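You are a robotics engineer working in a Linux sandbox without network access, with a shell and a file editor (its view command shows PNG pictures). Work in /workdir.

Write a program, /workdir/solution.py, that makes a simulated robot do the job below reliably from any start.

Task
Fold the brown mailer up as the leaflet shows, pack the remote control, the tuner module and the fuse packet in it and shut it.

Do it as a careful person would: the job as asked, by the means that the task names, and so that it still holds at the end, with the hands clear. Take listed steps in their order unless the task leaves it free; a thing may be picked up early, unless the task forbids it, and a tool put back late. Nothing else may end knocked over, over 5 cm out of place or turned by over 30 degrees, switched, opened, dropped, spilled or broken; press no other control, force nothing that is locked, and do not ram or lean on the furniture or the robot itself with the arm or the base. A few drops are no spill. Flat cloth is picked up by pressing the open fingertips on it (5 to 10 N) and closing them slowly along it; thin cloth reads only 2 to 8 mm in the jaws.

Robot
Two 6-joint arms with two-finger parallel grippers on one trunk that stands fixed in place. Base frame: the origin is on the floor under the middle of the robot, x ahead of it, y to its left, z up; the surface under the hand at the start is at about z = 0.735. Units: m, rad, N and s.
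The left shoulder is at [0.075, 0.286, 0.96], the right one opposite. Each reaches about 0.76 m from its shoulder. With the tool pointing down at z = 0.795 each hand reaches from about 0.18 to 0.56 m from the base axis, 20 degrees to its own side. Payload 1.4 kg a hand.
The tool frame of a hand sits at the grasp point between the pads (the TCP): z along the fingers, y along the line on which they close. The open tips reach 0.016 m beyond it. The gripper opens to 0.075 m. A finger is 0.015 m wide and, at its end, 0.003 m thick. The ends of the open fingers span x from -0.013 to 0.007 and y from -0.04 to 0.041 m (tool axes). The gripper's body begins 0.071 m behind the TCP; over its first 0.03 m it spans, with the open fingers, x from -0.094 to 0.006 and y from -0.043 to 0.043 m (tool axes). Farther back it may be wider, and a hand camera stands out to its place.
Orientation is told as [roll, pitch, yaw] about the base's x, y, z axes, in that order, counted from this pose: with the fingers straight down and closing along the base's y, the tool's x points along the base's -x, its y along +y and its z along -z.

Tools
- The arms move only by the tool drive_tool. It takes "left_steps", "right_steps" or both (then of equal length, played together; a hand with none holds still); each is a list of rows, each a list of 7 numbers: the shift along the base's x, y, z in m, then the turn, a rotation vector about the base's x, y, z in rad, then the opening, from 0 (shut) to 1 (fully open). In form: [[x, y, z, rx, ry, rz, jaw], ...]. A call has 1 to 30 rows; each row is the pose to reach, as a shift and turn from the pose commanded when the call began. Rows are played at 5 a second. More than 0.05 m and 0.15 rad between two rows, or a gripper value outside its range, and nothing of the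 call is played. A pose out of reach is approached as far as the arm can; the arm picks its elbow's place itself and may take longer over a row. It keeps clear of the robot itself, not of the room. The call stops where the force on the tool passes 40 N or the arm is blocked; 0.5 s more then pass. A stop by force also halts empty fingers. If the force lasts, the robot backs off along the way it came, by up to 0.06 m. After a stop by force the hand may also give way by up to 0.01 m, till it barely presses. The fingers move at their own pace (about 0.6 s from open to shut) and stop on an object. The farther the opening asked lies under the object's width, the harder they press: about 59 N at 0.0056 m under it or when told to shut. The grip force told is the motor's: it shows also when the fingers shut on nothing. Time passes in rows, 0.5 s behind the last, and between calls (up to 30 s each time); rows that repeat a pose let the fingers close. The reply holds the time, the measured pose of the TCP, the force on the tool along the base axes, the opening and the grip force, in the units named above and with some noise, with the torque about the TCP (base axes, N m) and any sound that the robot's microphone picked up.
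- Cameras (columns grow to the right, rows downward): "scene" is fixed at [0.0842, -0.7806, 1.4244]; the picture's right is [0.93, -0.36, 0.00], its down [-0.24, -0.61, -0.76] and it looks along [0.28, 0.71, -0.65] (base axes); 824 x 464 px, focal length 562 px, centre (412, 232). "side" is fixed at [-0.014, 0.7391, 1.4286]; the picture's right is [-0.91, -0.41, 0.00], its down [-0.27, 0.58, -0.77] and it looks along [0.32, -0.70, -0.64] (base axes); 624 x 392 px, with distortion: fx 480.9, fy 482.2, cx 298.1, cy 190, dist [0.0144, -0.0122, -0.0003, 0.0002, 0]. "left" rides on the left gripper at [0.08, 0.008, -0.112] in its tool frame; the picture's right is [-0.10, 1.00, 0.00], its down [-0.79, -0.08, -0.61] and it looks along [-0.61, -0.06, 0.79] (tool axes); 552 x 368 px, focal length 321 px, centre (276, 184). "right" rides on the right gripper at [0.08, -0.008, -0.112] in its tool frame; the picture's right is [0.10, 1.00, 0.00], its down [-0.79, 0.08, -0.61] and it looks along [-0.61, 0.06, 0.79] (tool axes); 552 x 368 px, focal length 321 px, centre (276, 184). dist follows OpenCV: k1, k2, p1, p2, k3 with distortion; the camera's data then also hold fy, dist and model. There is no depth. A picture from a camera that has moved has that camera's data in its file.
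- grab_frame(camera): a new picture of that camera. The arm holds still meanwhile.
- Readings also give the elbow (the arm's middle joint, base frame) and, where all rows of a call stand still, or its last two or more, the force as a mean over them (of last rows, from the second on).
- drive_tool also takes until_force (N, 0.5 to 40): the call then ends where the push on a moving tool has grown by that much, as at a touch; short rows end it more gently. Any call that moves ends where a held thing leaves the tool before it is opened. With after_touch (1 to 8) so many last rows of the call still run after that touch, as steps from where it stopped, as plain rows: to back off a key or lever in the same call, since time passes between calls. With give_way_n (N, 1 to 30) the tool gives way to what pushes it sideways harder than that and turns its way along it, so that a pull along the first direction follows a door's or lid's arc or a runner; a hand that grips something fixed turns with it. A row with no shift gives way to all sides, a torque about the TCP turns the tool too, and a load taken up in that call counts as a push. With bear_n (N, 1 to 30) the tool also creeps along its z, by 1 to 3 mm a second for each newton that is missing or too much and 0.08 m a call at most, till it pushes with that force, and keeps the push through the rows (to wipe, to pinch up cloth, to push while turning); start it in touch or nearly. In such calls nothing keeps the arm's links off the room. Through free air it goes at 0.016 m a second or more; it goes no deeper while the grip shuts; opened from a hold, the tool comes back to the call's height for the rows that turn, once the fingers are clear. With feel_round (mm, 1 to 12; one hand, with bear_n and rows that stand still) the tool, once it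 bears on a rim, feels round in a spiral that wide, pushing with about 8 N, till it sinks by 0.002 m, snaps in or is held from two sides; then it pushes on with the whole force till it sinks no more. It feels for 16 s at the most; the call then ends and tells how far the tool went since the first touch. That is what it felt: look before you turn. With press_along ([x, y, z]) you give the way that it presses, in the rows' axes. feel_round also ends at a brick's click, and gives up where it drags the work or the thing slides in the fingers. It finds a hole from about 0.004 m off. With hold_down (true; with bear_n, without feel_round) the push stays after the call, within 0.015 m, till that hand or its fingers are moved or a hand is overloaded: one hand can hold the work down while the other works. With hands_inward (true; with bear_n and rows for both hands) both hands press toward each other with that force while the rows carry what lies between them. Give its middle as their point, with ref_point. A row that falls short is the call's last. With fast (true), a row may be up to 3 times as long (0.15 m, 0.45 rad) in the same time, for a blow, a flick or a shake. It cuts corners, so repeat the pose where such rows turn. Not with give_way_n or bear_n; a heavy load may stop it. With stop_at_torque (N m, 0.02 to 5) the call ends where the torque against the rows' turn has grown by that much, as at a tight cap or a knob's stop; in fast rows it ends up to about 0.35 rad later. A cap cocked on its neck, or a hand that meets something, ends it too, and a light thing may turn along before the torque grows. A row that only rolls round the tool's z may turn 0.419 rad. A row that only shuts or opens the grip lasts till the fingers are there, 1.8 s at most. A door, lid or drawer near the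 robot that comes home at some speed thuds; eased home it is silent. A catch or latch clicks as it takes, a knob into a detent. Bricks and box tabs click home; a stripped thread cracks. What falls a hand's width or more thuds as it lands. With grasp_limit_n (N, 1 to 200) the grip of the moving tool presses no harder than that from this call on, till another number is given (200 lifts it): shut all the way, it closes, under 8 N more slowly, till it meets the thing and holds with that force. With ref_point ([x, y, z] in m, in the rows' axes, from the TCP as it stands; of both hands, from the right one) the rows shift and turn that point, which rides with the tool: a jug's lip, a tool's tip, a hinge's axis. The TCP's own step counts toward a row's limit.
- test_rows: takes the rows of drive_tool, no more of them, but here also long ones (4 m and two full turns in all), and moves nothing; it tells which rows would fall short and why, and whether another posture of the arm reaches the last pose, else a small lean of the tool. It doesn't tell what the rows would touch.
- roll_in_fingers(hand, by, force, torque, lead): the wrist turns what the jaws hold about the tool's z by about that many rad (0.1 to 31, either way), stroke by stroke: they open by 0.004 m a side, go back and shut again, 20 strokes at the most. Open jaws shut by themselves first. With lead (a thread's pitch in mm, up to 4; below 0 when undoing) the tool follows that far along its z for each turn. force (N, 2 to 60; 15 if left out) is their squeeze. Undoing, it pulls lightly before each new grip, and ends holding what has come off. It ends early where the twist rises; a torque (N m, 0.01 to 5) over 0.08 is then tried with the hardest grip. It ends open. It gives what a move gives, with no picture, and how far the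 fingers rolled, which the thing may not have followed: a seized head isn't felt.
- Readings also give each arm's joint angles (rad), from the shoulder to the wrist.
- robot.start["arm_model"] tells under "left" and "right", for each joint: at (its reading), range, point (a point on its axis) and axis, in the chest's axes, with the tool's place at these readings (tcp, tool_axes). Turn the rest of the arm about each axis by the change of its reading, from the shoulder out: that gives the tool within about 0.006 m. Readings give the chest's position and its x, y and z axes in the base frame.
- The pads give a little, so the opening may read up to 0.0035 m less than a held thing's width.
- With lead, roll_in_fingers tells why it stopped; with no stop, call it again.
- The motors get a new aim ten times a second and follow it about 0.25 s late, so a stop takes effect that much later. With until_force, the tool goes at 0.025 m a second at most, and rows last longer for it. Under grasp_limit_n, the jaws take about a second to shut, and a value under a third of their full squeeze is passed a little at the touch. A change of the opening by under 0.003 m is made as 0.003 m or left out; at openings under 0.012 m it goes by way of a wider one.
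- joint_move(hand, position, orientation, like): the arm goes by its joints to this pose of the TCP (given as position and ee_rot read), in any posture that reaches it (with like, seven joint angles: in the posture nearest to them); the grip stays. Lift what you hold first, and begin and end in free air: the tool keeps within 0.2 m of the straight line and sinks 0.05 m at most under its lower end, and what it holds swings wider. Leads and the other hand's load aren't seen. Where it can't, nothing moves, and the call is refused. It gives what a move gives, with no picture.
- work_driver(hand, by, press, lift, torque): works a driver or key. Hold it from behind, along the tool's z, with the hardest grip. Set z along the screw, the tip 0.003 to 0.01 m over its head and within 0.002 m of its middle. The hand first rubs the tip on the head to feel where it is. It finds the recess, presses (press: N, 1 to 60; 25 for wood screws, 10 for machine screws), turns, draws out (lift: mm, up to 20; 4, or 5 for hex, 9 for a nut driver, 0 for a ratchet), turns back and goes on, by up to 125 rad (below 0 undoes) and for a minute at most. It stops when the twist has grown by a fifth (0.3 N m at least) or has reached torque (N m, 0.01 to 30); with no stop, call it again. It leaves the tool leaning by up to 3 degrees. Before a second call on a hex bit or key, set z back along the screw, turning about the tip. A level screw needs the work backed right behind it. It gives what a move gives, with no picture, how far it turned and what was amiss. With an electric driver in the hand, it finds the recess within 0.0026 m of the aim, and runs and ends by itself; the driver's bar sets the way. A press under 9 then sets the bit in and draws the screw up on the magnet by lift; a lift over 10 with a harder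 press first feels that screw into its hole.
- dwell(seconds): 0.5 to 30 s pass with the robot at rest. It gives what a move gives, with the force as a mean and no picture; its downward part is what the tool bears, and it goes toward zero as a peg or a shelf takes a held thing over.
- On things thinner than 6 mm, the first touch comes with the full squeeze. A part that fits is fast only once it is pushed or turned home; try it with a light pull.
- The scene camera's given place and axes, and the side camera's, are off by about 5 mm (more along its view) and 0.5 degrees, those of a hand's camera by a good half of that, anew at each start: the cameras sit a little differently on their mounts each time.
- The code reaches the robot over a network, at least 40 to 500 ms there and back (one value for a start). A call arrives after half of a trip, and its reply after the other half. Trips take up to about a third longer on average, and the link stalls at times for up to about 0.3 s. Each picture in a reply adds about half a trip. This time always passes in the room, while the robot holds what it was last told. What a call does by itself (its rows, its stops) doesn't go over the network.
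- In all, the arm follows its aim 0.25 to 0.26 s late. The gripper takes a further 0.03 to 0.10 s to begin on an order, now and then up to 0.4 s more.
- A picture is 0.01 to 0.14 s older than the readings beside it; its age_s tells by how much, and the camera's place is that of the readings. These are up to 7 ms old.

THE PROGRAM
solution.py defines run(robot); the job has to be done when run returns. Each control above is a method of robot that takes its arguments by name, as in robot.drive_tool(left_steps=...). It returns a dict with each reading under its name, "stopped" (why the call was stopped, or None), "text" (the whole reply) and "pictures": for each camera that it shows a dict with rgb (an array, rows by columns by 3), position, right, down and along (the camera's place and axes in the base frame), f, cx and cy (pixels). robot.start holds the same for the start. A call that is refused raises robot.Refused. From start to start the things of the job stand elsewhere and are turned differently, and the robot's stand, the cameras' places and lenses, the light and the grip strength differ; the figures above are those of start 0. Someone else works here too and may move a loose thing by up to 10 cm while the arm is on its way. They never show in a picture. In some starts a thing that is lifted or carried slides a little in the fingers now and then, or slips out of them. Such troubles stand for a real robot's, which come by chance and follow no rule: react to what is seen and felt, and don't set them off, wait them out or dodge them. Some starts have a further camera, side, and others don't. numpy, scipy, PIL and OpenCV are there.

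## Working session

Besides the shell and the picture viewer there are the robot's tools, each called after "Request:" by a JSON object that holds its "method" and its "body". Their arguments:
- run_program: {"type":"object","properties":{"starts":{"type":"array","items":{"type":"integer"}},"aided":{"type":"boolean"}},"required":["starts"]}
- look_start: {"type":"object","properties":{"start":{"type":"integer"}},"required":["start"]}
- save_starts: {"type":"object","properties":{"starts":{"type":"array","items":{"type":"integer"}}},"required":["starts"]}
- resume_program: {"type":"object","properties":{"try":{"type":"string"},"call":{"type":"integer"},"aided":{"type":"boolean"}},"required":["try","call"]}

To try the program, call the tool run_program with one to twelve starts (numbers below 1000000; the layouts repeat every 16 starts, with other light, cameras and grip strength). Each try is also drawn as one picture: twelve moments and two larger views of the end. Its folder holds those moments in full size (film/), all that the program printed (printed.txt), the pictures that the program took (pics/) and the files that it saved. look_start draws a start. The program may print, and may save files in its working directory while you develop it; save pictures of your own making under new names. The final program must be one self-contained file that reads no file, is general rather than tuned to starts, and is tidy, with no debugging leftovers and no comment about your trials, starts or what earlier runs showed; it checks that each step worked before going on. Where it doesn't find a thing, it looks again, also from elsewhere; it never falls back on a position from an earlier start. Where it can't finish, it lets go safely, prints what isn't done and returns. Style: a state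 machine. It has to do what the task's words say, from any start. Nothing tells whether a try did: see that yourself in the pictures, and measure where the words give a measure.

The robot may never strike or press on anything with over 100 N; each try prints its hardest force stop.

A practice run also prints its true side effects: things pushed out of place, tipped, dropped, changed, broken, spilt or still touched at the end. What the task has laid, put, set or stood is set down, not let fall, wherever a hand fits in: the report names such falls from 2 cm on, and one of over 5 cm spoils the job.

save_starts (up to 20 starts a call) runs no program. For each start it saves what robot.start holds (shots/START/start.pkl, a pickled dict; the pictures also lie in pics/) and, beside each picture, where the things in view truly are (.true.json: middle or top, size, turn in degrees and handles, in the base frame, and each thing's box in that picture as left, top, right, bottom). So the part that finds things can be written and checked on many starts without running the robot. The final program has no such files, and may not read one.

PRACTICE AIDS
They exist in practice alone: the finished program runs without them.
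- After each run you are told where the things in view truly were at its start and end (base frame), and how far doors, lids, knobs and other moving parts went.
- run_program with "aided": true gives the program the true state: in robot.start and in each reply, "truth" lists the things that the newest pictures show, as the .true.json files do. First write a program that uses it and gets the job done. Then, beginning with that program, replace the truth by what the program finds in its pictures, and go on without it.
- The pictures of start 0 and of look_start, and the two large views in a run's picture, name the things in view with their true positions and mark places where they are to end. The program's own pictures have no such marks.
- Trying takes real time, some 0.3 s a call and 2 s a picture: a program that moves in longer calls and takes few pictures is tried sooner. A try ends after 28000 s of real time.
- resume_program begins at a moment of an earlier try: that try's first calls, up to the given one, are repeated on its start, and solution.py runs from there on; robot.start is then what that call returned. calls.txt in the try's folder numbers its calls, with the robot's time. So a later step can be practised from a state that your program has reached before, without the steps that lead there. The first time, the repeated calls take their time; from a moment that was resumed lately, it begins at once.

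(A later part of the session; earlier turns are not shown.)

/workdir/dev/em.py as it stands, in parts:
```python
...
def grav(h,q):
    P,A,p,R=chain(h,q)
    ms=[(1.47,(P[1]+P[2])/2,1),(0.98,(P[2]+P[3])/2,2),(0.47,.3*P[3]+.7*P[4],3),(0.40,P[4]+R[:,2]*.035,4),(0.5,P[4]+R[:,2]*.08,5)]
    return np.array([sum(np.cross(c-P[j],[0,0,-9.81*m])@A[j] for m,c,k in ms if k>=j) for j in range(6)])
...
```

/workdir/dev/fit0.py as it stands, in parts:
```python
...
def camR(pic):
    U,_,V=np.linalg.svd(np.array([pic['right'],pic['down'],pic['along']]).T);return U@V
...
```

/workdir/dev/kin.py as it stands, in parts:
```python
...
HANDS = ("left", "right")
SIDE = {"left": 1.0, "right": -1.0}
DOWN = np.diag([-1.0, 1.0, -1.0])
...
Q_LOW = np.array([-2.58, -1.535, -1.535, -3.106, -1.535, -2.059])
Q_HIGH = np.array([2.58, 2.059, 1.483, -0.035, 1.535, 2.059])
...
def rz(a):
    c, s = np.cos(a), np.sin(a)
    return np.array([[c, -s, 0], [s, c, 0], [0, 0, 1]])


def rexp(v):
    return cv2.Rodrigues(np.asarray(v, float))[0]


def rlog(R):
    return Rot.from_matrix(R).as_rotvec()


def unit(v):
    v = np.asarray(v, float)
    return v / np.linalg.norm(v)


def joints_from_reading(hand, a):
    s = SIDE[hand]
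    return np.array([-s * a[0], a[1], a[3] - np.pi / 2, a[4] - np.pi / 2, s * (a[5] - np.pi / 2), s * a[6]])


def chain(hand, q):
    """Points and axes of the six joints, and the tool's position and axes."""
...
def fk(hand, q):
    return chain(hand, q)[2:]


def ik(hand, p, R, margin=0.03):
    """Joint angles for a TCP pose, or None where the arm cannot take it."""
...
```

```bash
cd /workdir/dev && cat > em2.py <<'E'
exec(open('em.py').read().split('for s in(0,8)')[0])
for s in(0,8):
 st=pickle.load(open(f'../shots/{s}/start.pkl','rb'))
 for h in HANDS:
  S=[o for o in out if o['s']==s and o['h']==h and o['e']<.3 and o['n']>100]
  D=[];dd=[]
  for o in S:
    r=o['l']['r'];pic=o['l']['pic'];q=joints_from_reading(h,r[h+'_joint angles']);p,R=fk(h,q)
    dd.append(p-r[h+'_position'])
    D.append((q,R.T@(pic['position']-p),R.T@camR(pic),rz(o['yaw'])@o['C']+o['c'],rz(o['yaw'])@o['R'],grav(h,q),np.sign(o['l']['q'][h]-o['l']['q0'][h])))
  def f(x,use):
    x=x*use;E=[]
    for q,c,Rc,C,R,g,sg in D:
        p,Rt=fk(h,q+x[:6]+x[12:18]*g+x[18:24]*sg+x[24:30]*np.tanh(g/.05))
        b=np.array([.06,.3*SIDE[h],.9]);B=rexp(x[30:33]);p=b+B@(p-b);Rt=B@Rt
        Rp=Rt@rexp(x[9:12])@Rc;Cp=p+Rt@(c+x[6:9]+x[33:36])+x[36:39]
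        E.append(np.r_[(Cp+Rp[:,2]*.17-C-R[:,2]*.17)*1e3,np.degrees(rlog(Rp@R.T))*3])
    return np.array(E)
  T=[36,37,38]
  for name,idx in(('off+T',[*range(12),*T]),('off+toolT',[*range(12),33,34,35]),('off+T+g',[*range(18),*T]),('off+T+dir',[*range(12),*range(18,24),*T]),('off+T+g+dir',[*range(24),*T]),('+baserot',[*range(24),30,31,*T]),('+gsign',[*range(24),27,28,*T])):
    use=np.zeros(39);use[list(idx)]=1
    r=least_squares(lambda x:np.r_[f(x,use).ravel(),x*10,x[6:9]*200,x[9:12]*100],np.zeros(39),x_scale=.01,loss='soft_l1')
    print(s,h,len(D),name,np.sqrt((f(r.x,use)**2).mean(0)).round(2))
  print((r.x*1e3).round(1)[:30].reshape(5,6),r.x[36:]*1e3,'fk-read',np.abs(dd).max(0)*1e3)
  q=joints_from_reading(h,st[h+'_joint angles']);x=r.x;g=grav(h,q)
  print('err at start',(fk(h,q+x[:6]+x[12:18]*g+x[24:30]*np.tanh(g/.05))[0]+x[36:]-fk(h,q)[0])*1e3)
E
python3 em2.py
```

```text
0 left 20 off+T [1.04 1.36 1.27 1.14 1.06 0.85]
0 left 20 off+toolT [1.55 2.11 1.6  1.1  1.08 0.88]
0 left 20 off+T+g [0.95 1.36 1.24 1.17 0.72 0.86]
0 left 20 off+T+dir [0.99 1.28 1.22 1.13 0.88 0.7 ]
0 left 20 off+T+g+dir [0.94 1.3  1.14 1.15 0.69 0.71]
0 left 20 +baserot [0.88 1.22 0.89 1.   0.69 0.55]
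0 left 20 +gsign [0.97 1.3  1.12 1.11 0.67 0.7 ]
[[ 10.7  -9.2 -14.2  33.9  -4.3 -18.6]
 [ -3.3   2.4   0.2   0.7   2.5  -0.8]
 [ -0.    0.3   4.6  -2.1   5.1  -0. ]
 [ -2.2   0.6   1.7  -2.6  -1.1  -0.3]
 [ -0.   -0.    0.    2.2  -0.   -0. ]] [ 5.41  -2.103 -5.818] fk-read [0.464 0.535 0.672]
err at start [-0.206  7.113 -4.071]
0 right 19 off+T [0.96 1.46 1.09 0.49 1.05 1.  ]
0 right 19 off+toolT [1.22 1.67 1.18 0.78 1.31 1.02]
0 right 19 off+T+g [0.82 1.42 1.16 0.54 0.94 1.  ]
0 right 19 off+T+dir [0.7  1.19 1.16 0.41 0.96 0.79]
0 right 19 off+T+g+dir [0.62 1.11 1.21 0.44 0.88 0.8 ]
0 right 19 +baserot [0.55 1.   0.72 0.45 0.84 0.64]
0 right 19 +gsign [0.6  1.07 1.18 0.47 0.84 0.8 ]
[[  3.  -16.3  -2.  -20.2 -29.1 -36.9]
 [ -0.6  -0.1  -2.7  -2.8   3.9   0.4]
 [ -0.    0.9   1.2   0.6   1.2  -0. ]
 [ -3.   -2.8  -3.   -2.7  -2.   -1.1]
 [ -0.   -0.    0.    3.1  -1.   -0. ]] [-6.637  1.695 -6.295] fk-read [0.723 0.536 0.648]
err at start [-2.683  0.069 -5.278]
8 left 20 off+T [1.48 1.66 1.38 1.33 0.78 0.93]
8 left 20 off+toolT [2.8  3.25 2.67 1.31 1.19 1.06]
8 left 20 off+T+g [1.37 1.61 1.3  1.38 0.82 0.93]
8 left 20 off+T+dir [1.29 1.51 1.33 1.3  0.55 0.97]
8 left 20 off+T+g+dir [1.26 1.4  1.23 1.32 0.57 0.96]
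8 left 20 +baserot [1.22 1.41 1.25 1.14 0.63 0.93]
8 left 20 +gsign [1.24 1.38 1.24 1.28 0.57 0.96]
[[  9.2 -17.9   5.2  56.1 -19.5 -29. ]
 [  2.1   1.9  -3.7   1.6  -0.8  -0.7]
 [  0.    0.7   3.3  -1.8  -0.1   0. ]
 [ -2.7  -1.8  -1.2  -3.4  -2.   -1.3]
 [  0.   -0.    0.    2.6  -0.2  -0. ]] [14.834 -1.523 -5.371] fk-read [0.734 0.701 0.639]
err at start [ 0.284 10.998 -3.476]
8 right 20 off+T [1.23 1.68 1.18 0.85 0.7  1.03]
8 right 20 off+toolT [2.84 4.17 4.87 1.91 1.95 1.49]
8 right 20 off+T+g [1.12 1.68 1.19 0.78 0.51 1.04]
8 right 20 off+T+dir [1.01 1.29 1.18 0.87 0.56 1.04]
8 right 20 off+T+g+dir [0.92 1.31 1.18 0.83 0.4  1.03]
8 right 20 +baserot [0.9  1.11 0.62 0.73 0.35 0.73]
8 right 20 +gsign [0.87 1.25 1.18 0.84 0.41 1.03]
[[  -3.2   -1.     4.9 -104.5  -13.9   27. ]
 [  -4.7    2.7    6.8   -0.4   -0.5   -1.7]
 [  -0.     0.4   -0.1    4.7  -10.6    0. ]
 [  -3.2   -1.5   -1.9    1.    -2.7   -2. ]
 [   0.    -0.    -0.     2.8    2.5   -0. ]] [-26.886   1.989   1.999] fk-read [0.616 0.519 0.52 ]
err at start [-3.17   8.779 -2.929]
```

```bash
cd /workdir
cat > dev/mot0.py <<'E'
import pickle,time
PLAY=np.array([.007,.027,.019,.023,.020,.021])
TIP=np.array([-0.003,0,0.016])
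def tool(z,x):
    z=unit(z);x=np.array(x,float);x=unit(x-z*(x@z));return np.array([x,np.cross(z,x),z]).T
class Rig:
    def __init__(s,robot,cal,box,yaw):
        s.robot=robot;s.cal=cal;s.box=np.array(box);s.B=rz(yaw);s.log=[];s.r=robot.start
        s.cmd={};s.q={};s.dir={h:np.zeros(6) for h in HANDS};s.jaw={h:1. for h in HANDS};s.pose={};s.t0=time.time()
        s.f=open('log.txt','w')
        for h in HANDS:
            p=np.array([0.28,0.3*SIDE[h],0.98])
            s.r=robot.joint_move(hand=h,position=list(p),orientation=[0,0,0]);s.cmd[h]=s.q[h]=ik(h,p,DOWN);s.pose[h]=s.true(h,s.q[h])
    def true(s,h,q=None):
        if q is None:q=joints_from_reading(h,s.r[h+'_joint angles'])
        p,R=fk(h,q+s.cal[h][:6]);return s.B.T@(p+s.cal[h][6:]+R@TIP-s.box),s.B.T@R
    def inv(s,h,p,R):
        R=s.B@R;q=ik(h,s.B@p+s.box-R@TIP-s.cal[h][6:],R,-0.01)
        if q is None: raise Exception(f'reach {h} {p}')
        return q-s.cal[h][:6]
    def go(s,h,pts,v=.06,jaw=None,w=.5,joint=False):
        if jaw is not None:s.jaw[h]=jaw
        Q=[]
        for pt in pts:
            p0,R0=s.pose[h];p,R=pt if len(pt)==2 else (pt,R0);p=np.array(p,float);r=rlog(R@R0.T)
            n=max(1,int(np.ceil(max(np.linalg.norm(p-p0)/v,np.linalg.norm(r)/w)*5)))
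            if joint:
                a,b=s.inv(h,p0,R0),s.inv(h,p,R);Q+=[a+(b-a)*(i+1)/n for i in range(n)]
            else: Q+=[s.inv(h,p0+(p-p0)*(i+1)/n,rexp(r*(i+1)/n)@R0) for i in range(n)]
            s.pose[h]=(p,R)
        C=[];last=s.cmd[h]
        for q in Q:
            s.dir[h]=np.clip(s.dir[h]+(q-s.q[h])/.002,-1,1);s.q[h]=q
            c=np.clip(q+PLAY*s.dir[h],Q_LOW+.01,Q_HIGH-.01)
            (p0,R0),(p1,R1)=fk(h,last),fk(h,c)
            n=int(max(np.linalg.norm(p1-p0)/.047,np.linalg.norm(rlog(R1@R0.T))/.145))+1
            C+=[last+(c-last)*(i+1)/n for i in range(n)];last=c
        for a in range(0,len(C),30):
            p0,R0=fk(h,s.cmd[h]);rows=[]
            for c in C[a:a+30]:
                p,R=fk(h,c);rows.append([*map(float,p-p0),*map(float,rlog(R@R0.T)),s.jaw[h]]);s.cmd[h]=c
            s.r=s.robot.drive_tool(**{h+'_steps':rows})
            ex=[l for l in s.r['text'].split('\n') if not l.startswith(('t:','left_','right_','chest'))]
            if ex or s.r['stopped']: print(s.r['t'],s.r['stopped'],ex,file=s.f)
    def note(s,h,tag,*names):
        T={t['name'].replace('brown mailer ',''):t for t in s.r.get('truth',[])}
        b=T.get('brown mailer',{})
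        e=s.cmd[h]-joints_from_reading(h,s.r[h+'_joint angles'])
        print('%.0f/%.0f'%(s.r['t'],time.time()-s.t0),tag,(s.pose[h][0]*1e3).round().astype(int),(s.true(h)[0]*1e3).round(1),'F',s.r[h+'_contact_force'],b.get('centre'),b.get('yaw'),{k:t['now'] for k,t in T.items() if t.get('now')},file=s.f,flush=True)
        s.log.append((h,tag,dict(s.cmd),{k:v for k,v in s.r.items() if k!='pictures'}));pickle.dump(s.log,open('log.pkl','wb'))
    def pic(s,*cams):
        for c in cams: s.robot.grab_frame(camera=c)
CAL8={'left':np.array([9.2,-14,22,56,-19.5,-29,14.8,-1.5,-5.4])*1e-3,'right':np.array([-3.2,1.5,4.5,-103,-13.9,27,-26.9,2,2])*1e-3}
E
cat > dev/exp2.py <<'E'
def run(robot):
    g=Rig(robot,CAL8,[.3605,.005,.746],.0075);L,R_='left','right'
    RL=tool([0,-.35,-1],[-1,0,0])
    g.go(L,[([0,.04,.08],RL)],v=.15,joint=True)
    for z in(.02,.01,0,-.01,-.02): g.go(L,[[0,.04,z]]);g.note(L,'hold')
    RR=tool([0,.2,-1],[-1,0,0])
    g.go(R_,[([-.085,-.16,.08],RR)],v=.15,jaw=0,joint=True)
    for z in(.01,.005,0,-.004): g.go(R_,[[-.085,-.16,z]]);g.note(R_,'down')
    g.pic('right','side')
    for y in(-.15,-.14,-.13): g.go(R_,[[-.085,y,-.002]],v=.03);g.note(R_,'in')
    def arc(x,y0,r,a): return [x,y0-r*np.cos(np.radians(a)),r*np.sin(np.radians(a))]
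    for a in(15,30,45): g.go(R_,[arc(-.085,-.095,.035,a)],v=.03);g.note(R_,f'ear{a}')
    g.pic('right')
    g.go(R_,[[-.085,-.16,.02]]);g.note(R_,'off')
    for top in(60,90,120,150):
        g.go(R_,[[-.085,-.16,.0],[-.085,-.13,.0]]);g.note(R_,'under')
        g.go(R_,[(arc(-.085,-.097,.035,a),tool([0,.2 if a<=70 else .2-(a-70)*.008,-1],[-1,0,0])) for a in range(15,top+1,15)],v=.05);g.note(R_,f'ear{top}')
        if top==120:g.pic('right')
        p=g.pose[R_][0];g.go(R_,[([p[0],-.11,.04],RR),[p[0],-.16,.03]] if top>90 else [([p[0],-.16,.03],RR)]);g.note(R_,'off')
    g.r=robot.dwell(seconds=5);g.note(R_,'wait')
    g.go(R_,[[-.085,-.18,.05],[0,-.26,.03],[0,-.26,-.004]],v=.1);g.note(R_,'down')
    for y in(-.245,-.23): g.go(R_,[[0,y,-.002]],v=.03);g.note(R_,'in')
    g.pic('right')
    for a in(5,10,20,30): g.go(R_,[arc(0,-.098,.132,a)],v=.03);g.note(R_,f'side{a}')
    g.pic('side')
    g.go(R_,[[0,-.27,.04]]);g.note(R_,'off')
    for top in(60,90,110):
        RS=tool([0,1,-1],[-1,0,0])
        g.go(R_,[([0,-.27,0],RS),[0,-.2,0],[0,-.15,0]]);g.note(R_,'under')
        for a in range(30,top+1,10 if top>90 else 30):
            g.go(R_,[arc(0,-.1,.055,a)],v=.05);g.note(R_,f'side{a}')
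        g.go(R_,[[0,-.2,.03]]);g.note(R_,'off')
    g.pic('side')
    g.r=robot.dwell(seconds=5);g.note(R_,'wait')
E
cat dev/kin.py dev/mot0.py dev/exp2.py > solution.py; cat > dev/fake.py <<'E'
import sys,os,pickle,numpy as np
sys.path.insert(0,'/workdir');os.makedirs('/tmp/fake',exist_ok=True);os.chdir('/tmp/fake')
import solution
class R:
    start=pickle.load(open('/workdir/shots/8/start.pkl','rb'));t=0
    def __getattr__(s,n):
        def f(**k):
            R.t+=.8+.2*len(k.get('left_steps',k.get('right_steps',[])));return s.start
        return f
solution.run(R());print('ok',R.t)
E
python3 dev/fake.py
```

```text
ok 112.20000000000002
```

Request:
{"method": "run_program", "body": {"starts": [8], "aided": true}}

```text
start 8: the program ran to its end; ended at 110 s after 69 calls; force stops 0; side effects: pk mailer is still touched; picture: runs/004_start8/film.png
truly, at the start (base frame, m): brown mailer middle [0.36, 0.005, 0.747], turned -90.0 degrees; remote control middle [0.419, 0.387, 0.754], turned -159.0 degrees; brown mailer inside top [0.364, 0.005, 0.749], turned -90.0 degrees; tuner module middle [0.575, -0.282, 0.754], turned 179.0 degrees; fuse packet middle [0.358, -0.346, 0.754], turned -142.0 degrees; brown mailer left front ear middle [0.269, 0.124, 0.747], turned to -0.0 degrees (shut 90.0, open 0.0); brown mailer right front ear middle [0.271, -0.116, 0.747], turned to -0.0 degrees (shut 90.0, open 0.0); brown mailer right wall top middle [0.362, -0.168, 0.747], turned to -0.0 degrees (shut 90.0, open 0.0); brown mailer right outer wall middle [0.361, -0.129, 0.747], turned to 0.0 degrees (shut 90.0, open 0.0); brown mailer right inner wall middle [0.362, -0.206, 0.747], turned to -0.0 degrees (shut 90.0, open 0.0); brown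 mailer front wall middle [0.269, 0.004, 0.747], turned to 0.0 degrees (shut 90.0, open 0.0); brown mailer left outer wall middle [0.359, 0.139, 0.747], turned to 0.0 degrees (shut 90.0, open 0.0); brown mailer left wall top middle [0.359, 0.178, 0.747], turned to -0.0 degrees (shut 90.0, open 0.0); brown mailer left inner wall middle [0.359, 0.216, 0.747], turned to -0.0 degrees (shut 90.0, open 0.0); brown mailer right back ear middle [0.452, -0.115, 0.747], turned to 0.0 degrees (shut 90.0, open 0.0); brown mailer left back ear middle [0.45, 0.125, 0.747], turned to 0.0 degrees (shut 90.0, open 0.0)
truly, at the end (base frame, m): brown mailer middle [0.361, 0.002, 0.747], turned -90.0 degrees; remote control middle [0.419, 0.387, 0.754], turned -159.0 degrees; brown mailer inside top [0.365, 0.002, 0.749], turned -90.0 degrees; tuner module middle [0.575, -0.282, 0.754], turned 179.0 degrees; fuse packet middle [0.358, -0.347, 0.754], turned -142.0 degrees; brown mailer right inner wall middle [0.362, -0.209, 0.747], turned to -0.0 degrees (shut 90.0, open 0.0); brown mailer right wall top middle [0.362, -0.171, 0.747], turned to -0.0 degrees (shut 90.0, open 0.0); brown mailer left outer wall middle [0.36, 0.136, 0.747], turned to 0.0 degrees (shut 90.0, open 0.0); brown mailer right outer wall middle [0.361, -0.132, 0.747], turned to 0.0 degrees (shut 90.0, open 0.0); black work board middle [0.44, 0.005, 0.74], turned -90.0 degrees; brown mailer front wall middle [0.269, 0.002, 0.747], turned to 0.0 degrees (shut 90.0, open 0.0); brown mailer back wall middle [0.453, 0.003, 0.747], turned to 0.0 degrees (shut 90.0, open 0.0); brown mailer left front ear middle [0.269, 0.122, 0.747], turned to 0.0 degrees (shut 90.0, open 0.0); brown mailer left back ear middle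 [0.451, 0.123, 0.747], turned to 0.0 degrees (shut 90.0, open 0.0); brown mailer left wall top middle [0.36, 0.175, 0.747], turned to -0.0 degrees (shut 90.0, open 0.0); brown mailer right front ear middle [0.271, -0.114, 0.762], turned to 34.4 degrees (shut 90.0, open 0.0)
truly, parts that move: brown mailer left front ear turns from 90 (shut) to 0 (open) degrees: -0 at the start, -0 to -0 on the way, 0 at the end; brown mailer right front ear turns from 90 (shut) to 0 (open) degrees: -0 at the start, -0 to 71.8 on the way, 34.4 at the end; brown mailer right wall top turns from 90 (shut) to 0 (open) degrees: -0 at the start, -0 to -0 on the way, -0 at the end; brown mailer right outer wall turns from 90 (shut) to 0 (open) degrees: 0 at the start, 0 to 0.1 on the way, 0 at the end; brown mailer right inner wall turns from 90 (shut) to 0 (open) degrees: -0 at the start, -0 to -0 on the way, -0 at the end; brown mailer front wall turns from 90 (shut) to 0 (open) degrees: 0 at the start, 0 to 0.2 on the way, 0 at the end; brown mailer left outer wall turns from 90 (shut) to 0 (open) degrees: 0 at the start, 0 to 0 on the way, 0 at the end; brown mailer left wall top turns from 90 (shut) to 0 (open) degrees: -0 at the start, -0 to -0 on the way, -0 at the end
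```

```bash
cd /workdir; cat $(ls -d runs/* | tail -1)/log.txt
```

```text
5.0 None ["left joints allow a turn about the tool's z of: [2.793, -1.396]"]
6.6 None ["left joints allow a turn about the tool's z of: [2.793, -1.396]"]
7/10 hold [ 0 40 20] [-6.6 39.5 19.1] F [-0.6, 0.3, 2.1] [0.36, 0.005, 0.747] -90.0 {}
7.5 None ["left joints allow a turn about the tool's z of: [2.793, -1.396]"]
8/13 hold [ 0 40 10] [-4.  37.8 12.6] F [1.0, 0.2, 3.1] [0.36, 0.005, 0.747] -90.0 {}
8.3 None ["left joints allow a turn about the tool's z of: [2.793, -1.396]"]
8/15 hold [ 0 40  0] [-4.  37.6 11.8] F [0.4, 2.1, 8.8] [0.36, 0.005, 0.747] -90.0 {}
9.2 None ["left joints allow a turn about the tool's z of: [2.793, -1.396]"]
9/19 hold [  0  40 -10] [-4.3 37.4 10.8] F [-0.5, 3.6, 15.1] [0.36, 0.005, 0.747] -90.0 {}
10.0 None ["left joints allow a turn about the tool's z of: [2.793, -1.396]"]
10/22 hold [  0  40 -20] [-4.  36.9 10.8] F [-0.2, 4.8, 22.2] [0.36, 0.005, 0.747] -90.0 {}
12.0 None ["right joints allow a turn about the tool's z of: [1.571, -2.618]"]
13.9 None ["right joints allow a turn about the tool's z of: [1.571, -2.618]"]
14/36 down [ -85 -160   10] [ -92.2 -159.4    7.2] F [0.4, 0.1, 1.4] [0.36, 0.005, 0.747] -90.0 {}
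14.7 None ["right joints allow a turn about the tool's z of: [1.745, -2.618]"]
15/39 down [ -85 -160    5] [ -90.6 -158.8    1.9] F [-0.3, 0.7, 1.6] [0.36, 0.005, 0.747] -90.0 {}
15.6 None ["right joints allow a turn about the tool's z of: [1.571, -2.618]"]
16/42 down [ -85 -160    0] [ -90.6 -158.8   -2.2] F [0.3, -1.0, 3.4] [0.36, 0.005, 0.747] -90.0 {'right outer wall': 0.1}
16.4 None ["right joints allow a turn about the tool's z of: [1.745, -2.618]"]
16/45 down [ -85 -160   -4] [ -90.3 -159.3   -2.2] F [0.3, -1.9, 8.0] [0.36, 0.004, 0.747] -90.0 {'right outer wall': 0.1}
17.8 None ["right joints allow a turn about the tool's z of: [1.571, -2.618]"]
18/53 in [ -85 -150   -2] [ -91.  -154.4   -2.4] F [-2.0, -1.9, 2.0] [0.36, 0.004, 0.747] -90.0 {'right outer wall': 0.1}
18.8 None ["right joints allow a turn about the tool's z of: [1.571, -2.618]"]
19/57 in [ -85 -140   -2] [ -90.7 -153.5   -1.8] F [-1.6, -4.3, 4.6] [0.36, 0.004, 0.747] -90.0 {'right outer wall': 0.1}
19.9 None ["right joints allow a turn about the tool's z of: [1.571, -2.618]"]
20/60 in [ -85 -130   -2] [ -91.  -151.2   -1.9] F [-0.1, -6.2, 7.1] [0.36, 0.004, 0.747] -90.0 {'right outer wall': 0.1}
20.9 None ["right joints allow a turn about the tool's z of: [1.571, -2.618]"]
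21/63 ear15 [ -85 -129    9] [ -90.9 -146.9    4.4] F [0.3, -4.0, -1.8] [0.36, 0.004, 0.747] -90.0 {'right front ear': 6.7, 'right outer wall': 0.1}
22.2 None ["right joints allow a turn about the tool's z of: [1.571, -2.793]"]
22/67 ear30 [ -85 -125   17] [ -84.8 -130.7   18. ] F [0.5, -0.1, -0.8] [0.36, 0.004, 0.747] -90.0 {'right outer wall': 0.1}
23.2 None ["right joints allow a turn about the tool's z of: [1.571, -2.793]"]
23/71 ear45 [ -85 -120   25] [ -82.2 -124.3   23.4] F [0.0, -0.2, -0.7] [0.36, 0.004, 0.747] -90.0 {'right outer wall': 0.1}
24.8 None ["right joints allow a turn about the tool's z of: [1.745, -2.618]"]
25/77 off [ -85 -160   20] [ -87.4 -160.6   18.3] F [2.5, 0.0, -0.4] [0.36, 0.004, 0.747] -90.0 {'right outer wall': 0.1}
26.5 None ["right joints allow a turn about the tool's z of: [1.571, -2.618]"]
26/82 under [ -85 -130    0] [ -89.9 -147.5   -1. ] F [-1.4, -5.7, 4.5] [0.36, 0.004, 0.747] -90.0 {'right outer wall': 0.1}
27.9 None ["right joints allow a turn about the tool's z of: [1.571, -2.793]"]
28/87 ear60 [ -85 -114   30] [ -82.7 -119.3   29.8] F [0.4, -1.2, -2.0] [0.36, 0.004, 0.747] -90.0 {'right front ear': 0.5, 'right outer wall': 0.1}
29.4 None ["right joints allow a turn about the tool's z of: [1.745, -2.618]"]
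29/91 off [ -85 -160   30] [ -86.8 -160.4   30. ] F [1.8, 1.5, -0.4] [0.36, 0.004, 0.747] -90.0 {'right front ear': 0.5, 'right outer wall': 0.1}
31.2 None ["right joints allow a turn about the tool's z of: [1.571, -2.618]"]
31/98 under [ -85 -130    0] [ -90.1 -147.9   -2. ] F [-0.7, -6.1, 5.3] [0.36, 0.004, 0.747] -90.0 {'front wall': 0.2}
33.2 None ["right joints allow a turn about the tool's z of: [1.396, -2.793]"]
33/105 ear90 [-85 -97  35] [-84.9 -95.7  33.5] F [-1.4, -1.7, 0.9] [0.36, 0.004, 0.747] -90.0 {'right front ear': 0.9, 'front wall': 0.1}
35.1 None ["right joints allow a turn about the tool's z of: [1.745, -2.618]"]
35/111 off [ -85 -160   30] [ -85.7 -162.2   29.1] F [2.6, 0.6, 0.8] [0.36, 0.004, 0.747] -90.0 {'right front ear': 0.9, 'front wall': 0.1}
36.9 None ["right joints allow a turn about the tool's z of: [1.571, -2.618]"]
37/118 under [ -85 -130    0] [ -88.2 -147.9   -1.7] F [-1.3, -5.5, 4.2] [0.36, 0.004, 0.747] -90.0 {'right front ear': 0.4, 'right outer wall': 0.1}
39.8 None ["right joints allow a turn about the tool's z of: [1.222, -0.349]"]
40/128 ear120 [-85 -80  30] [-85.7 -76.4  29.8] F [-1.1, -2.2, 1.0] [0.36, 0.004, 0.747] -90.0 {'right front ear': 4.0}
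42.6 None ["right joints allow a turn about the tool's z of: [1.745, -2.618]"]
43/139 off [ -85 -160   30] [ -86.  -160.2   29. ] F [1.7, 1.4, -0.6] [0.361, 0.004, 0.747] -90.0 {'right front ear': 4.0}
44.5 None ["right joints allow a turn about the tool's z of: [1.571, -2.618]"]
44/146 under [ -85 -130    0] [ -90.7 -148.    -2.1] F [-1.1, -5.8, 6.2] [0.361, 0.004, 0.747] -90.0 {'right front ear': 2.9}
47.9 None ['right hand out of reach, approached as far as the arm can: row 14 (row 14: the arm would meet the other arm; short by 0.006 m and 0.07 rad)', "right joints allow a turn about the tool's z of: [1.222, 0.0]"]
48/159 ear150 [-85 -67  17] [ -89.8 -113.    49.3] F [-0.2, -6.9, 9.9] [0.361, 0.004, 0.747] -90.0 {'right front ear': 71.8}
51.2 None ["right joints allow a turn about the tool's z of: [1.745, -2.443]"]
51/171 off [ -85 -160   30] [ -87.5 -167.2   36.2] F [2.2, 0.1, -1.9] [0.361, 0.004, 0.747] -90.0 {'right front ear': 34.5}
57/188 wait [ -85 -160   30] [ -87.4 -167.3   36.7] F [1.5, 0.8, -0.7] [0.361, 0.004, 0.747] -90.0 {'right front ear': 34.5}
59.5 None ["right joints allow a turn about the tool's z of: [2.269, -2.094]"]
60/198 down [   0 -260   -4] [ -11.2 -268.3   -1.4] F [0.5, 0.2, 0.9] [0.361, 0.003, 0.747] -90.0 {}
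60.8 None ["right joints allow a turn about the tool's z of: [2.094, -2.094]"]
61/203 in [   0 -245   -2] [  -4.6 -250.8    3. ] F [1.5, -0.7, -1.1] [0.361, 0.003, 0.747] -90.0 {'right front ear': 34.5}
62.0 None ["right joints allow a turn about the tool's z of: [2.094, -2.094]"]
62/207 in [   0 -230   -2] [-1.000e-01 -2.369e+02  3.000e+00] F [-0.1, -0.7, -0.1] [0.361, 0.003, 0.747] -90.0 {}
63.5 None ["right joints allow a turn about the tool's z of: [2.094, -2.094]"]
64/214 side5 [   0 -229   12] [  -3.2 -236.7   17.5] F [-0.5, 0.8, -2.8] [0.361, 0.003, 0.747] -90.0 {'right front ear': 34.5}
64.5 None ["right joints allow a turn about the tool's z of: [2.094, -2.094]"]
64/217 side10 [   0 -228   23] [  -2.9 -234.    30.4] F [-0.5, -0.1, -1.8] [0.361, 0.003, 0.747] -90.0 {'right front ear': 34.5}
66.0 None ["right joints allow a turn about the tool's z of: [1.92, -2.269]"]
66/222 side20 [   0 -222   45] [  -4.6 -229.2   50.9] F [-0.7, -0.7, -1.9] [0.361, 0.003, 0.747] -90.0 {'right front ear': 34.5}
67.4 None ["right joints allow a turn about the tool's z of: [1.92, -2.269]"]
67/226 side30 [   0 -212   66] [  -3.7 -219.1   72.5] F [-0.2, -0.8, -1.0] [0.361, 0.003, 0.747] -90.0 {'right front ear': 34.5}
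69.5 None ["right joints allow a turn about the tool's z of: [2.269, -1.92]"]
70/235 off [   0 -270   40] [  -5.1 -275.7   44.4] F [-0.1, 1.5, 1.1] [0.361, 0.003, 0.747] -90.0 {}
73.5 None ["right joints allow a turn about the tool's z of: [2.094, -2.094]"]
74/250 under [   0 -150    0] [  -8.2 -156.9    5.7] F [1.8, -1.0, -2.3] [0.361, 0.003, 0.747] -90.0 {'right front ear': 34.5}
74.7 None ["right joints allow a turn about the tool's z of: [2.094, -2.094]"]
75/255 side30 [   0 -148   27] [  -7.3 -155.3   33.3] F [2.3, -0.6, -1.4] [0.361, 0.003, 0.747] -90.0 {'right front ear': 34.5}
76.0 None ["right joints allow a turn about the tool's z of: [1.92, -2.269]"]
76/259 side60 [   0 -128   48] [  -9.  -135.1   54.4] F [2.9, -0.5, -1.1] [0.361, 0.003, 0.747] -90.0 {'right front ear': 34.5}
78.1 None ["right joints allow a turn about the tool's z of: [2.269, -1.92]"]
78/266 off [   0 -200   30] [  -2.  -207.    36.2] F [-2.0, 0.3, -0.3] [0.361, 0.003, 0.747] -90.0 {'right front ear': 34.5}
82.4 None ["right joints allow a turn about the tool's z of: [2.094, -2.094]"]
82/282 under [   0 -150    0] [  -7.3 -156.7    6.1] F [2.1, -0.4, -1.6] [0.361, 0.003, 0.747] -90.0 {'right front ear': 34.5}
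83.6 None ["right joints allow a turn about the tool's z of: [2.094, -2.094]"]
84/287 side30 [   0 -148   27] [  -8.3 -155.4   32.4] F [-0.1, -0.3, -0.9] [0.361, 0.003, 0.747] -90.0 {'right front ear': 34.5}
84.9 None ["right joints allow a turn about the tool's z of: [1.92, -2.269]"]
85/292 side60 [   0 -128   48] [ -11.  -135.4   55.2] F [2.7, -0.6, -2.0] [0.361, 0.003, 0.747] -90.0 {'right front ear': 34.5}
86.1 None ["right joints allow a turn about the tool's z of: [1.745, -2.443]"]
86/297 side90 [   0 -100   55] [  -1.9 -106.1   62.2] F [1.8, -1.3, -0.9] [0.361, 0.003, 0.747] -90.0 {'right front ear': 34.5}
88.7 None ["right joints allow a turn about the tool's z of: [2.269, -1.92]"]
89/306 off [   0 -200   30] [  -2.8 -207.4   36.1] F [-2.5, 2.0, 1.2] [0.361, 0.003, 0.747] -90.0 {'right front ear': 34.5}
92.9 None ["right joints allow a turn about the tool's z of: [2.094, -2.094]"]
93/320 under [   0 -150    0] [  -8.6 -156.9    5. ] F [1.9, -1.3, -2.0] [0.361, 0.003, 0.747] -90.0 {'right front ear': 34.5}
94.2 None ["right joints allow a turn about the tool's z of: [2.094, -2.094]"]
94/325 side30 [   0 -148   27] [  -8.2 -155.2   32.6] F [-0.1, -0.4, -1.6] [0.361, 0.003, 0.747] -90.0 {'right front ear': 34.5}
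95.1 None ["right joints allow a turn about the tool's z of: [2.094, -2.269]"]
95/328 side40 [   0 -142   35] [  -8.8 -150.1   40.7] F [1.7, -0.8, -1.2] [0.361, 0.002, 0.747] -90.0 {'right front ear': 34.5}
95.9 None ["right joints allow a turn about the tool's z of: [1.92, -2.269]"]
96/332 side50 [   0 -135   42] [  -8.9 -143.3   48.4] F [2.8, -1.6, -1.9] [0.361, 0.002, 0.747] -90.0 {'right front ear': 34.5}
96.8 None ["right joints allow a turn about the tool's z of: [1.92, -2.269]"]
97/335 side60 [   0 -128   48] [  -6.5 -134.3   53.2] F [1.8, -1.1, -1.0] [0.361, 0.002, 0.747] -90.0 {'right front ear': 34.5}
97.6 None ["right joints allow a turn about the tool's z of: [1.92, -2.269]"]
98/338 side70 [   0 -119   52] [  -4.5 -125.1   57.5] F [2.2, -0.1, -0.9] [0.361, 0.002, 0.747] -90.0 {'right front ear': 34.5}
98.5 None ["right joints allow a turn about the tool's z of: [1.92, -2.269]"]
98/341 side80 [   0 -110   54] [  -3.6 -116.    60.1] F [2.5, -1.2, -1.0] [0.361, 0.002, 0.747] -90.0 {'right front ear': 34.5}
99.3 None ["right joints allow a turn about the tool's z of: [1.745, -2.443]"]
99/343 side90 [   0 -100   55] [  -5.2 -106.2   60.4] F [2.3, -1.0, -1.1] [0.361, 0.002, 0.747] -90.0 {'right front ear': 34.5}
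100.4 None ["right joints allow a turn about the tool's z of: [1.745, -2.443]"]
100/347 side100 [  0 -90  54] [ -3.5 -97.3  59.2] F [0.5, -0.2, 1.3] [0.361, 0.002, 0.747] -90.0 {'right front ear': 34.5}
101.2 None ["right joints allow a turn about the tool's z of: [1.745, -2.443]"]
101/350 side110 [  0 -81  52] [ -3.6 -88.2  57.8] F [-0.5, -1.3, 1.3] [0.361, 0.002, 0.747] -90.0 {'right front ear': 34.5}
104.1 None ["right joints allow a turn about the tool's z of: [2.269, -1.92]"]
104/360 off [   0 -200   30] [  -1.9 -206.8   36.1] F [-2.5, 0.9, 1.7] [0.361, 0.002, 0.747] -90.0 {'right front ear': 34.4}
110/378 wait [   0 -200   30] [  -3.  -207.2   36.3] F [-3.0, 0.8, 0.9] [0.361, 0.002, 0.747] -90.0 {'right front ear': 34.4}
```

```bash
cd /workdir/dev && cat > fr.py <<'E'
exec(open('em.py').read().split('for s in(0,8)')[0])
for s in (0,8):
  L=pickle.load(open(f'../runs/003_start{s}/log.pkl','rb'))
  for h in HANDS:
    S=[l for l in L if l.get('h')==h]
    d=np.array([l['q'][h]-l['q0'][h] for l in S]);e=np.array([l['q'][h]-joints_from_reading(h,l['r'][h+'_joint angles']) for l in S]);g=np.array([grav(h,l['q'][h]) for l in S])
    print(s,h,end=' ')
    for j in(1,2,3,4):
        k=abs(d[:,j])>.08;sg=np.sign(d[k,j]);A=np.c_[sg,sg*abs(g[k,j]),g[k,j]]
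        x=np.linalg.lstsq(A,e[k,j])[0];print((x*1e3).round(1),round((A@x-e[k,j]).std()*1e3,1),end=' ')
    print()
L=pickle.load(open('../runs/004_start8/log.pkl','rb'))
X=[];Y=[]
for i,(h,tag,cmd,r) in enumerate(L):
    q=joints_from_reading(h,r[h+'_joint angles']);P,A,p,R=chain(h,q)
    tau=np.array([np.cross(p-P[j],r[h+'_contact_force'])@A[j]+A[j]@r[h+'_moment'] for j in range(6)])
    if i<26: X.append(cmd[h]-q);Y.append(tau)
    if i<20 or 30<i<36:print(tag,((cmd[h]-q)*1e3).round(),tau.round(2),grav(h,q)[1:3].round(1))
X=np.array(X);Y=np.array(Y);print([np.polyfit(X[:,j],Y[:,j],1).round(1) for j in range(6)])
E
python3 fr.py
```

```text
0 left [16.9  1.6 -0.6] 2.0 [51.  -6.8 -0.6] 4.2 [20.4  0.8 -8.8] 4.0 [25.1 -6.6 -7.2] 3.0 
0 right [ 9.4  2.2 -0.5] 3.1 [35.2 -3.8 -0.8] 3.3 [ 25.6  -7.7 -14. ] 4.0 [17.6 11.4 -1.4] 2.6 
8 left [ 8.8  2.7 -0.6] 2.7 [56.5 -7.6 -0.9] 4.0 [23.9  5.7 -6.2] 3.3 [18.4  4.5 -0.5] 3.2 
8 right [ 9.6  2.2 -0.5] 3.0 [ 4.5  3.3 -0.9] 5.2 [20.3  4.5 -3.5] 4.6 [18.8 51.9 39.1] 2.2 
hold [  1.  28.  10. -30. -17.  14.] [-0.07 -0.59 -0.13  0.18 -0.13  0.03] [8.5 3.9]
hold [  1.  35.  16. -32. -17.  12.] [ 0.33 -1.17 -0.84 -0.13  0.06  0.04] [8.6 3.8]
hold [  1.  59.  21. -60. -16.  12.] [ 0.7  -2.88 -1.33  0.23  0.03  0.01] [8.6 3.8]
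hold [ -3.  80.  26. -88.  -5.  12.] [ 0.88 -4.76 -1.87  0.62 -0.14  0.03] [8.6 3.8]
hold [  -8.  104.   29. -116.    7.    9.] [ 1.31 -7.19 -3.09  0.68 -0.25  0.08] [8.6 3.8]
down [ -1.  19.  11. -28.  18.  -5.] [-0.05 -0.34 -0.27  0.04  0.   -0.05] [6.4 2.9]
down [ -1.  20.   9. -18.  18.  -5.] [ 0.18 -0.31 -0.11  0.14  0.15 -0.06] [6.5 2.8]
down [ -1.  22.  11. -23.  18.  -5.] [-0.26 -0.77 -0.34  0.18 -0.04  0.01] [6.5 2.8]
down [  1.  35.  14. -38.  18.  -5.] [-0.46 -1.79 -0.71  0.45  0.02  0.02] [6.5 2.8]
in [ 11.  25. -21.  -1.   3. -18.] [-0.08  0.01  0.86  0.67 -0.07  0.12] [6.6 2.8]
in [ 18.  31. -20. -23.  19. -29.] [-0.65 -0.5   0.82  0.93 -0.35  0.21] [6.7 2.8]
in [ 23.  32. -18. -43.  46. -33.] [-1.31 -1.23  0.3   0.93 -0.67  0.26] [6.7 2.9]
ear15 [ 15. -37. -20. -21.  44. -27.] [-0.84  0.72  0.83  0.26 -0.69  0.24] [6.7 3. ]
ear30 [  4. -24. -13.   1.  15. -11.] [-0.07  0.14 -0.05 -0.12 -0.15  0.03] [6.7 3.2]
ear45 [  5. -29. -14.  18.  14. -15.] [-0.01  0.15  0.1  -0.05 -0.07  0.05] [6.7 3.3]
off [-10. -31.  15. -22.  22.  18.] [-0.37 -0.29 -0.89 -0.53 -0.22 -0.04] [6.3 3.1]
under [ 19.  30. -21. -25.  36. -33.] [-0.96 -0.37  1.06  1.07 -0.58  0.3 ] [6.7 2.9]
ear60 [  5. -19. -25.  26.  15. -15.] [-0.32  0.51  0.35 -0.06 -0.33  0.08] [6.7 3.4]
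off [-10. -18.   7. -12.  23.  23.] [ 0.08 -0.22 -0.81 -0.48  0.11 -0.07] [6.2 3.2]
under [ 21.  23. -16. -29.  32. -44.] [-1.07 -0.67  0.75  0.99 -0.65  0.38] [6.8 2.9]
in [  87.   -9.  -17.  -32. -119.  -99.] [-0.15  0.08  0.09  0.05 -0.11  0.08] [8.3 3.3]
side5 [  89.  -24.  -28.    5. -119.  -93.] [ 0.31  0.83  0.49 -0.13 -0.07  0.06] [8.1 3.4]
side10 [  84.  -19.  -27.    3. -118.  -95.] [ 0.03  0.51  0.35 -0.09 -0.13  0.08] [8.1 3.5]
side20 [  88.  -19.  -36.    9. -124.  -97.] [-0.13  0.61  0.51  0.01 -0.26  0.09] [7.9 3.7]
side30 [  86.  -14.  -40.   14. -131.  -92.] [-0.18  0.26  0.19 -0.07 -0.18  0.11] [7.8 3.9]
[array([-43.4,   0. ]), array([-37.8,  -0.3]), array([-47.4,  -0.3]), array([-2.7,  0.2]), array([-7.1, -0.1]), array([-5.7,  0. ])]
```

```bash
cd /workdir/dev && python3 - <<'E'
from fit0 import *
out=pickle.load(open('fit1.pkl','rb'))
ims=[]
for j in(1,0):
    S=[o['l']['pic']['rgb'] for o in out if o['s']==0 and o['h']=='left' and (o['l']['r']['left_finger_gap']>.03)==j]
    m=np.mean(S,0)[120:,:,::-1];m=np.clip((m-15)*3,0,255).astype('u1')
    if j==0:m=m[:,150:400]
    m=cv2.resize(m,None,fx=2.4,fy=2.4,interpolation=cv2.INTER_CUBIC);ims.append(m)
cv2.imwrite('../v.png',np.hstack(ims))
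S=[o['l']['scene']['rgb'] for o in out if o['s']==0 and o['h']=='left' and 'scene' in o['l']]
m=np.median(S,0)[10:270,320:560,::-1];cv2.imwrite('../v2.png',cv2.resize(np.clip((m-10)*2.5,0,255).astype('u1'),None,fx=3.5,fy=3.5,interpolation=cv2.INTER_CUBIC))
for s in range(16):
    p=pickle.load(open(f'../shots/{s}/start.pkl','rb'))['pictures'];print(s,[(c,v['rgb'].shape[:2],v['f'],v.get('model'),v.get('dist')) for c,v in p.items() if c in('side','left')])
E
```

```text
0 [('left', (368, 552), 321.3, None, None), ('side', (392, 624), 480.9, 'radial', array([ 0.014, -0.012, -0.   ,  0.   ,  0.   ]))]
1 [('left', (368, 552), 321.3, None, None), ('side', (392, 624), 419.5, 'radial', array([ 0.014, -0.012, -0.   ,  0.   ,  0.   ]))]
2 [('left', (368, 552), 321.3, None, None), ('side', (392, 624), 534.7, 'radial', array([ 0.014, -0.012, -0.   ,  0.   ,  0.   ]))]
3 [('left', (368, 552), 321.3, None, None), ('side', (392, 624), 505.4, 'radial', array([ 0.014, -0.012, -0.   ,  0.   ,  0.   ]))]
4 [('left', (368, 552), 321.3, None, None), ('side', (392, 624), 435.5, 'radial', array([ 0.014, -0.012, -0.   ,  0.   ,  0.   ]))]
5 [('left', (368, 552), 321.3, None, None), ('side', (392, 624), 414.5, 'radial', array([ 0.014, -0.012, -0.   ,  0.   ,  0.   ]))]
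6 [('left', (368, 552), 321.3, None, None), ('side', (392, 624), 534.7, 'radial', array([ 0.014, -0.012, -0.   ,  0.   ,  0.   ]))]
7 [('left', (368, 552), 321.3, None, None), ('side', (392, 624), 373.7, 'radial', array([ 0.014, -0.012, -0.   ,  0.   ,  0.   ]))]
8 [('left', (368, 552), 321.3, None, None), ('side', (392, 624), 516.2, 'radial', array([ 0.014, -0.012, -0.   ,  0.   ,  0.   ]))]
9 [('left', (368, 552), 321.3, None, None), ('side', (392, 624), 485.5, 'radial', array([ 0.014, -0.012, -0.   ,  0.   ,  0.   ]))]
10 [('left', (368, 552), 321.3, None, None), ('side', (392, 624), 534.7, 'radial', array([ 0.014, -0.012, -0.   ,  0.   ,  0.   ]))]
11 [('left', (368, 552), 321.3, None, None), ('side', (392, 624), 534.7, 'radial', array([ 0.014, -0.012, -0.   ,  0.   ,  0.   ]))]
12 [('left', (368, 552), 321.3, None, None), ('side', (392, 624), 534.7, 'radial', array([ 0.014, -0.012, -0.   ,  0.   ,  0.   ]))]
13 [('left', (368, 552), 321.3, None, None), ('side', (392, 624), 534.7, 'radial', array([ 0.014, -0.012, -0.   ,  0.   ,  0.   ]))]
14 [('left', (368, 552), 321.3, None, None), ('side', (392, 624), 534.7, 'radial', array([ 0.014, -0.012, -0.   ,  0.   ,  0.   ]))]
15 [('left', (368, 552), 321.3, None, None), ('side', (392, 624), 534.7, 'radial', array([ 0.014, -0.012, -0.   ,  0.   ,  0.   ]))]
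```

View /workdir/v.png

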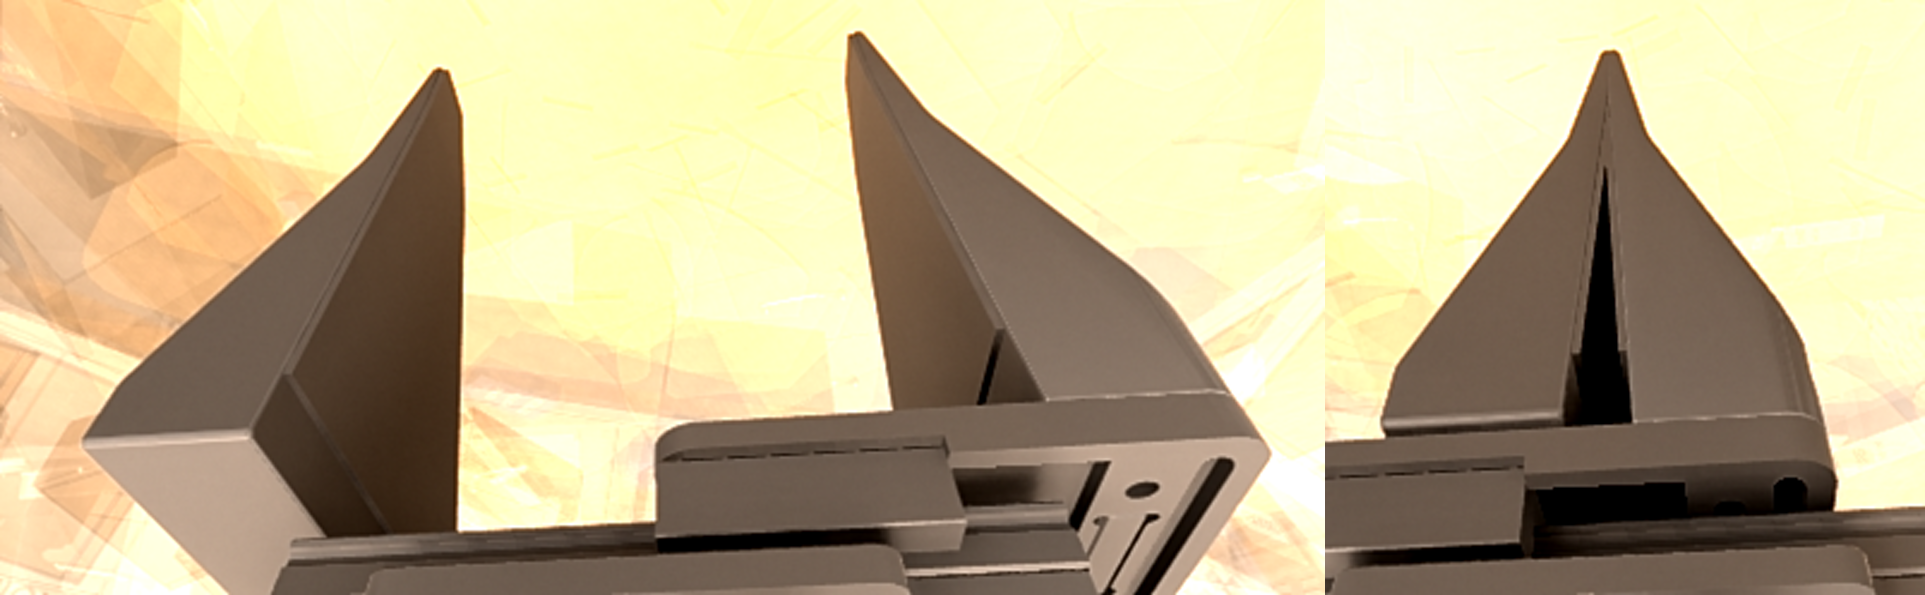

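View /workdir/v2.png

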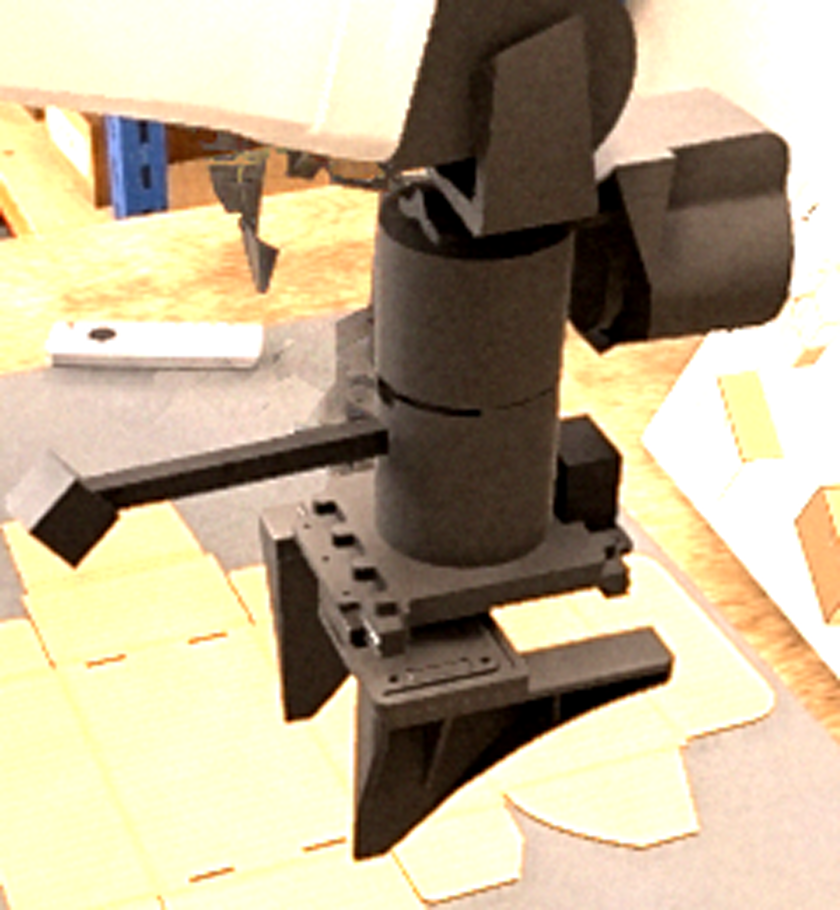

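Request:
{"method": "save_starts", "body": {"starts": [16,24,42,101,1003,5010]}}

```text
shots/16: start.pkl, pics/000_scene.true.json, pics/000_right.true.json, pics/000_left.true.json, pics/000_side.true.json
shots/24: start.pkl, pics/000_scene.true.json, pics/000_right.true.json, pics/000_left.true.json, pics/000_side.true.json
shots/42: start.pkl, pics/000_scene.true.json, pics/000_right.true.json, pics/000_left.true.json, pics/000_side.true.json
shots/101: start.pkl, pics/000_scene.true.json, pics/000_right.true.json, pics/000_left.true.json, pics/000_side.true.json
shots/1003: start.pkl, pics/000_scene.true.json, pics/000_right.true.json, pics/000_left.true.json, pics/000_side.true.json
shots/5010: start.pkl, pics/000_scene.true.json, pics/000_right.true.json, pics/000_left.true.json, pics/000_side.true.json
```

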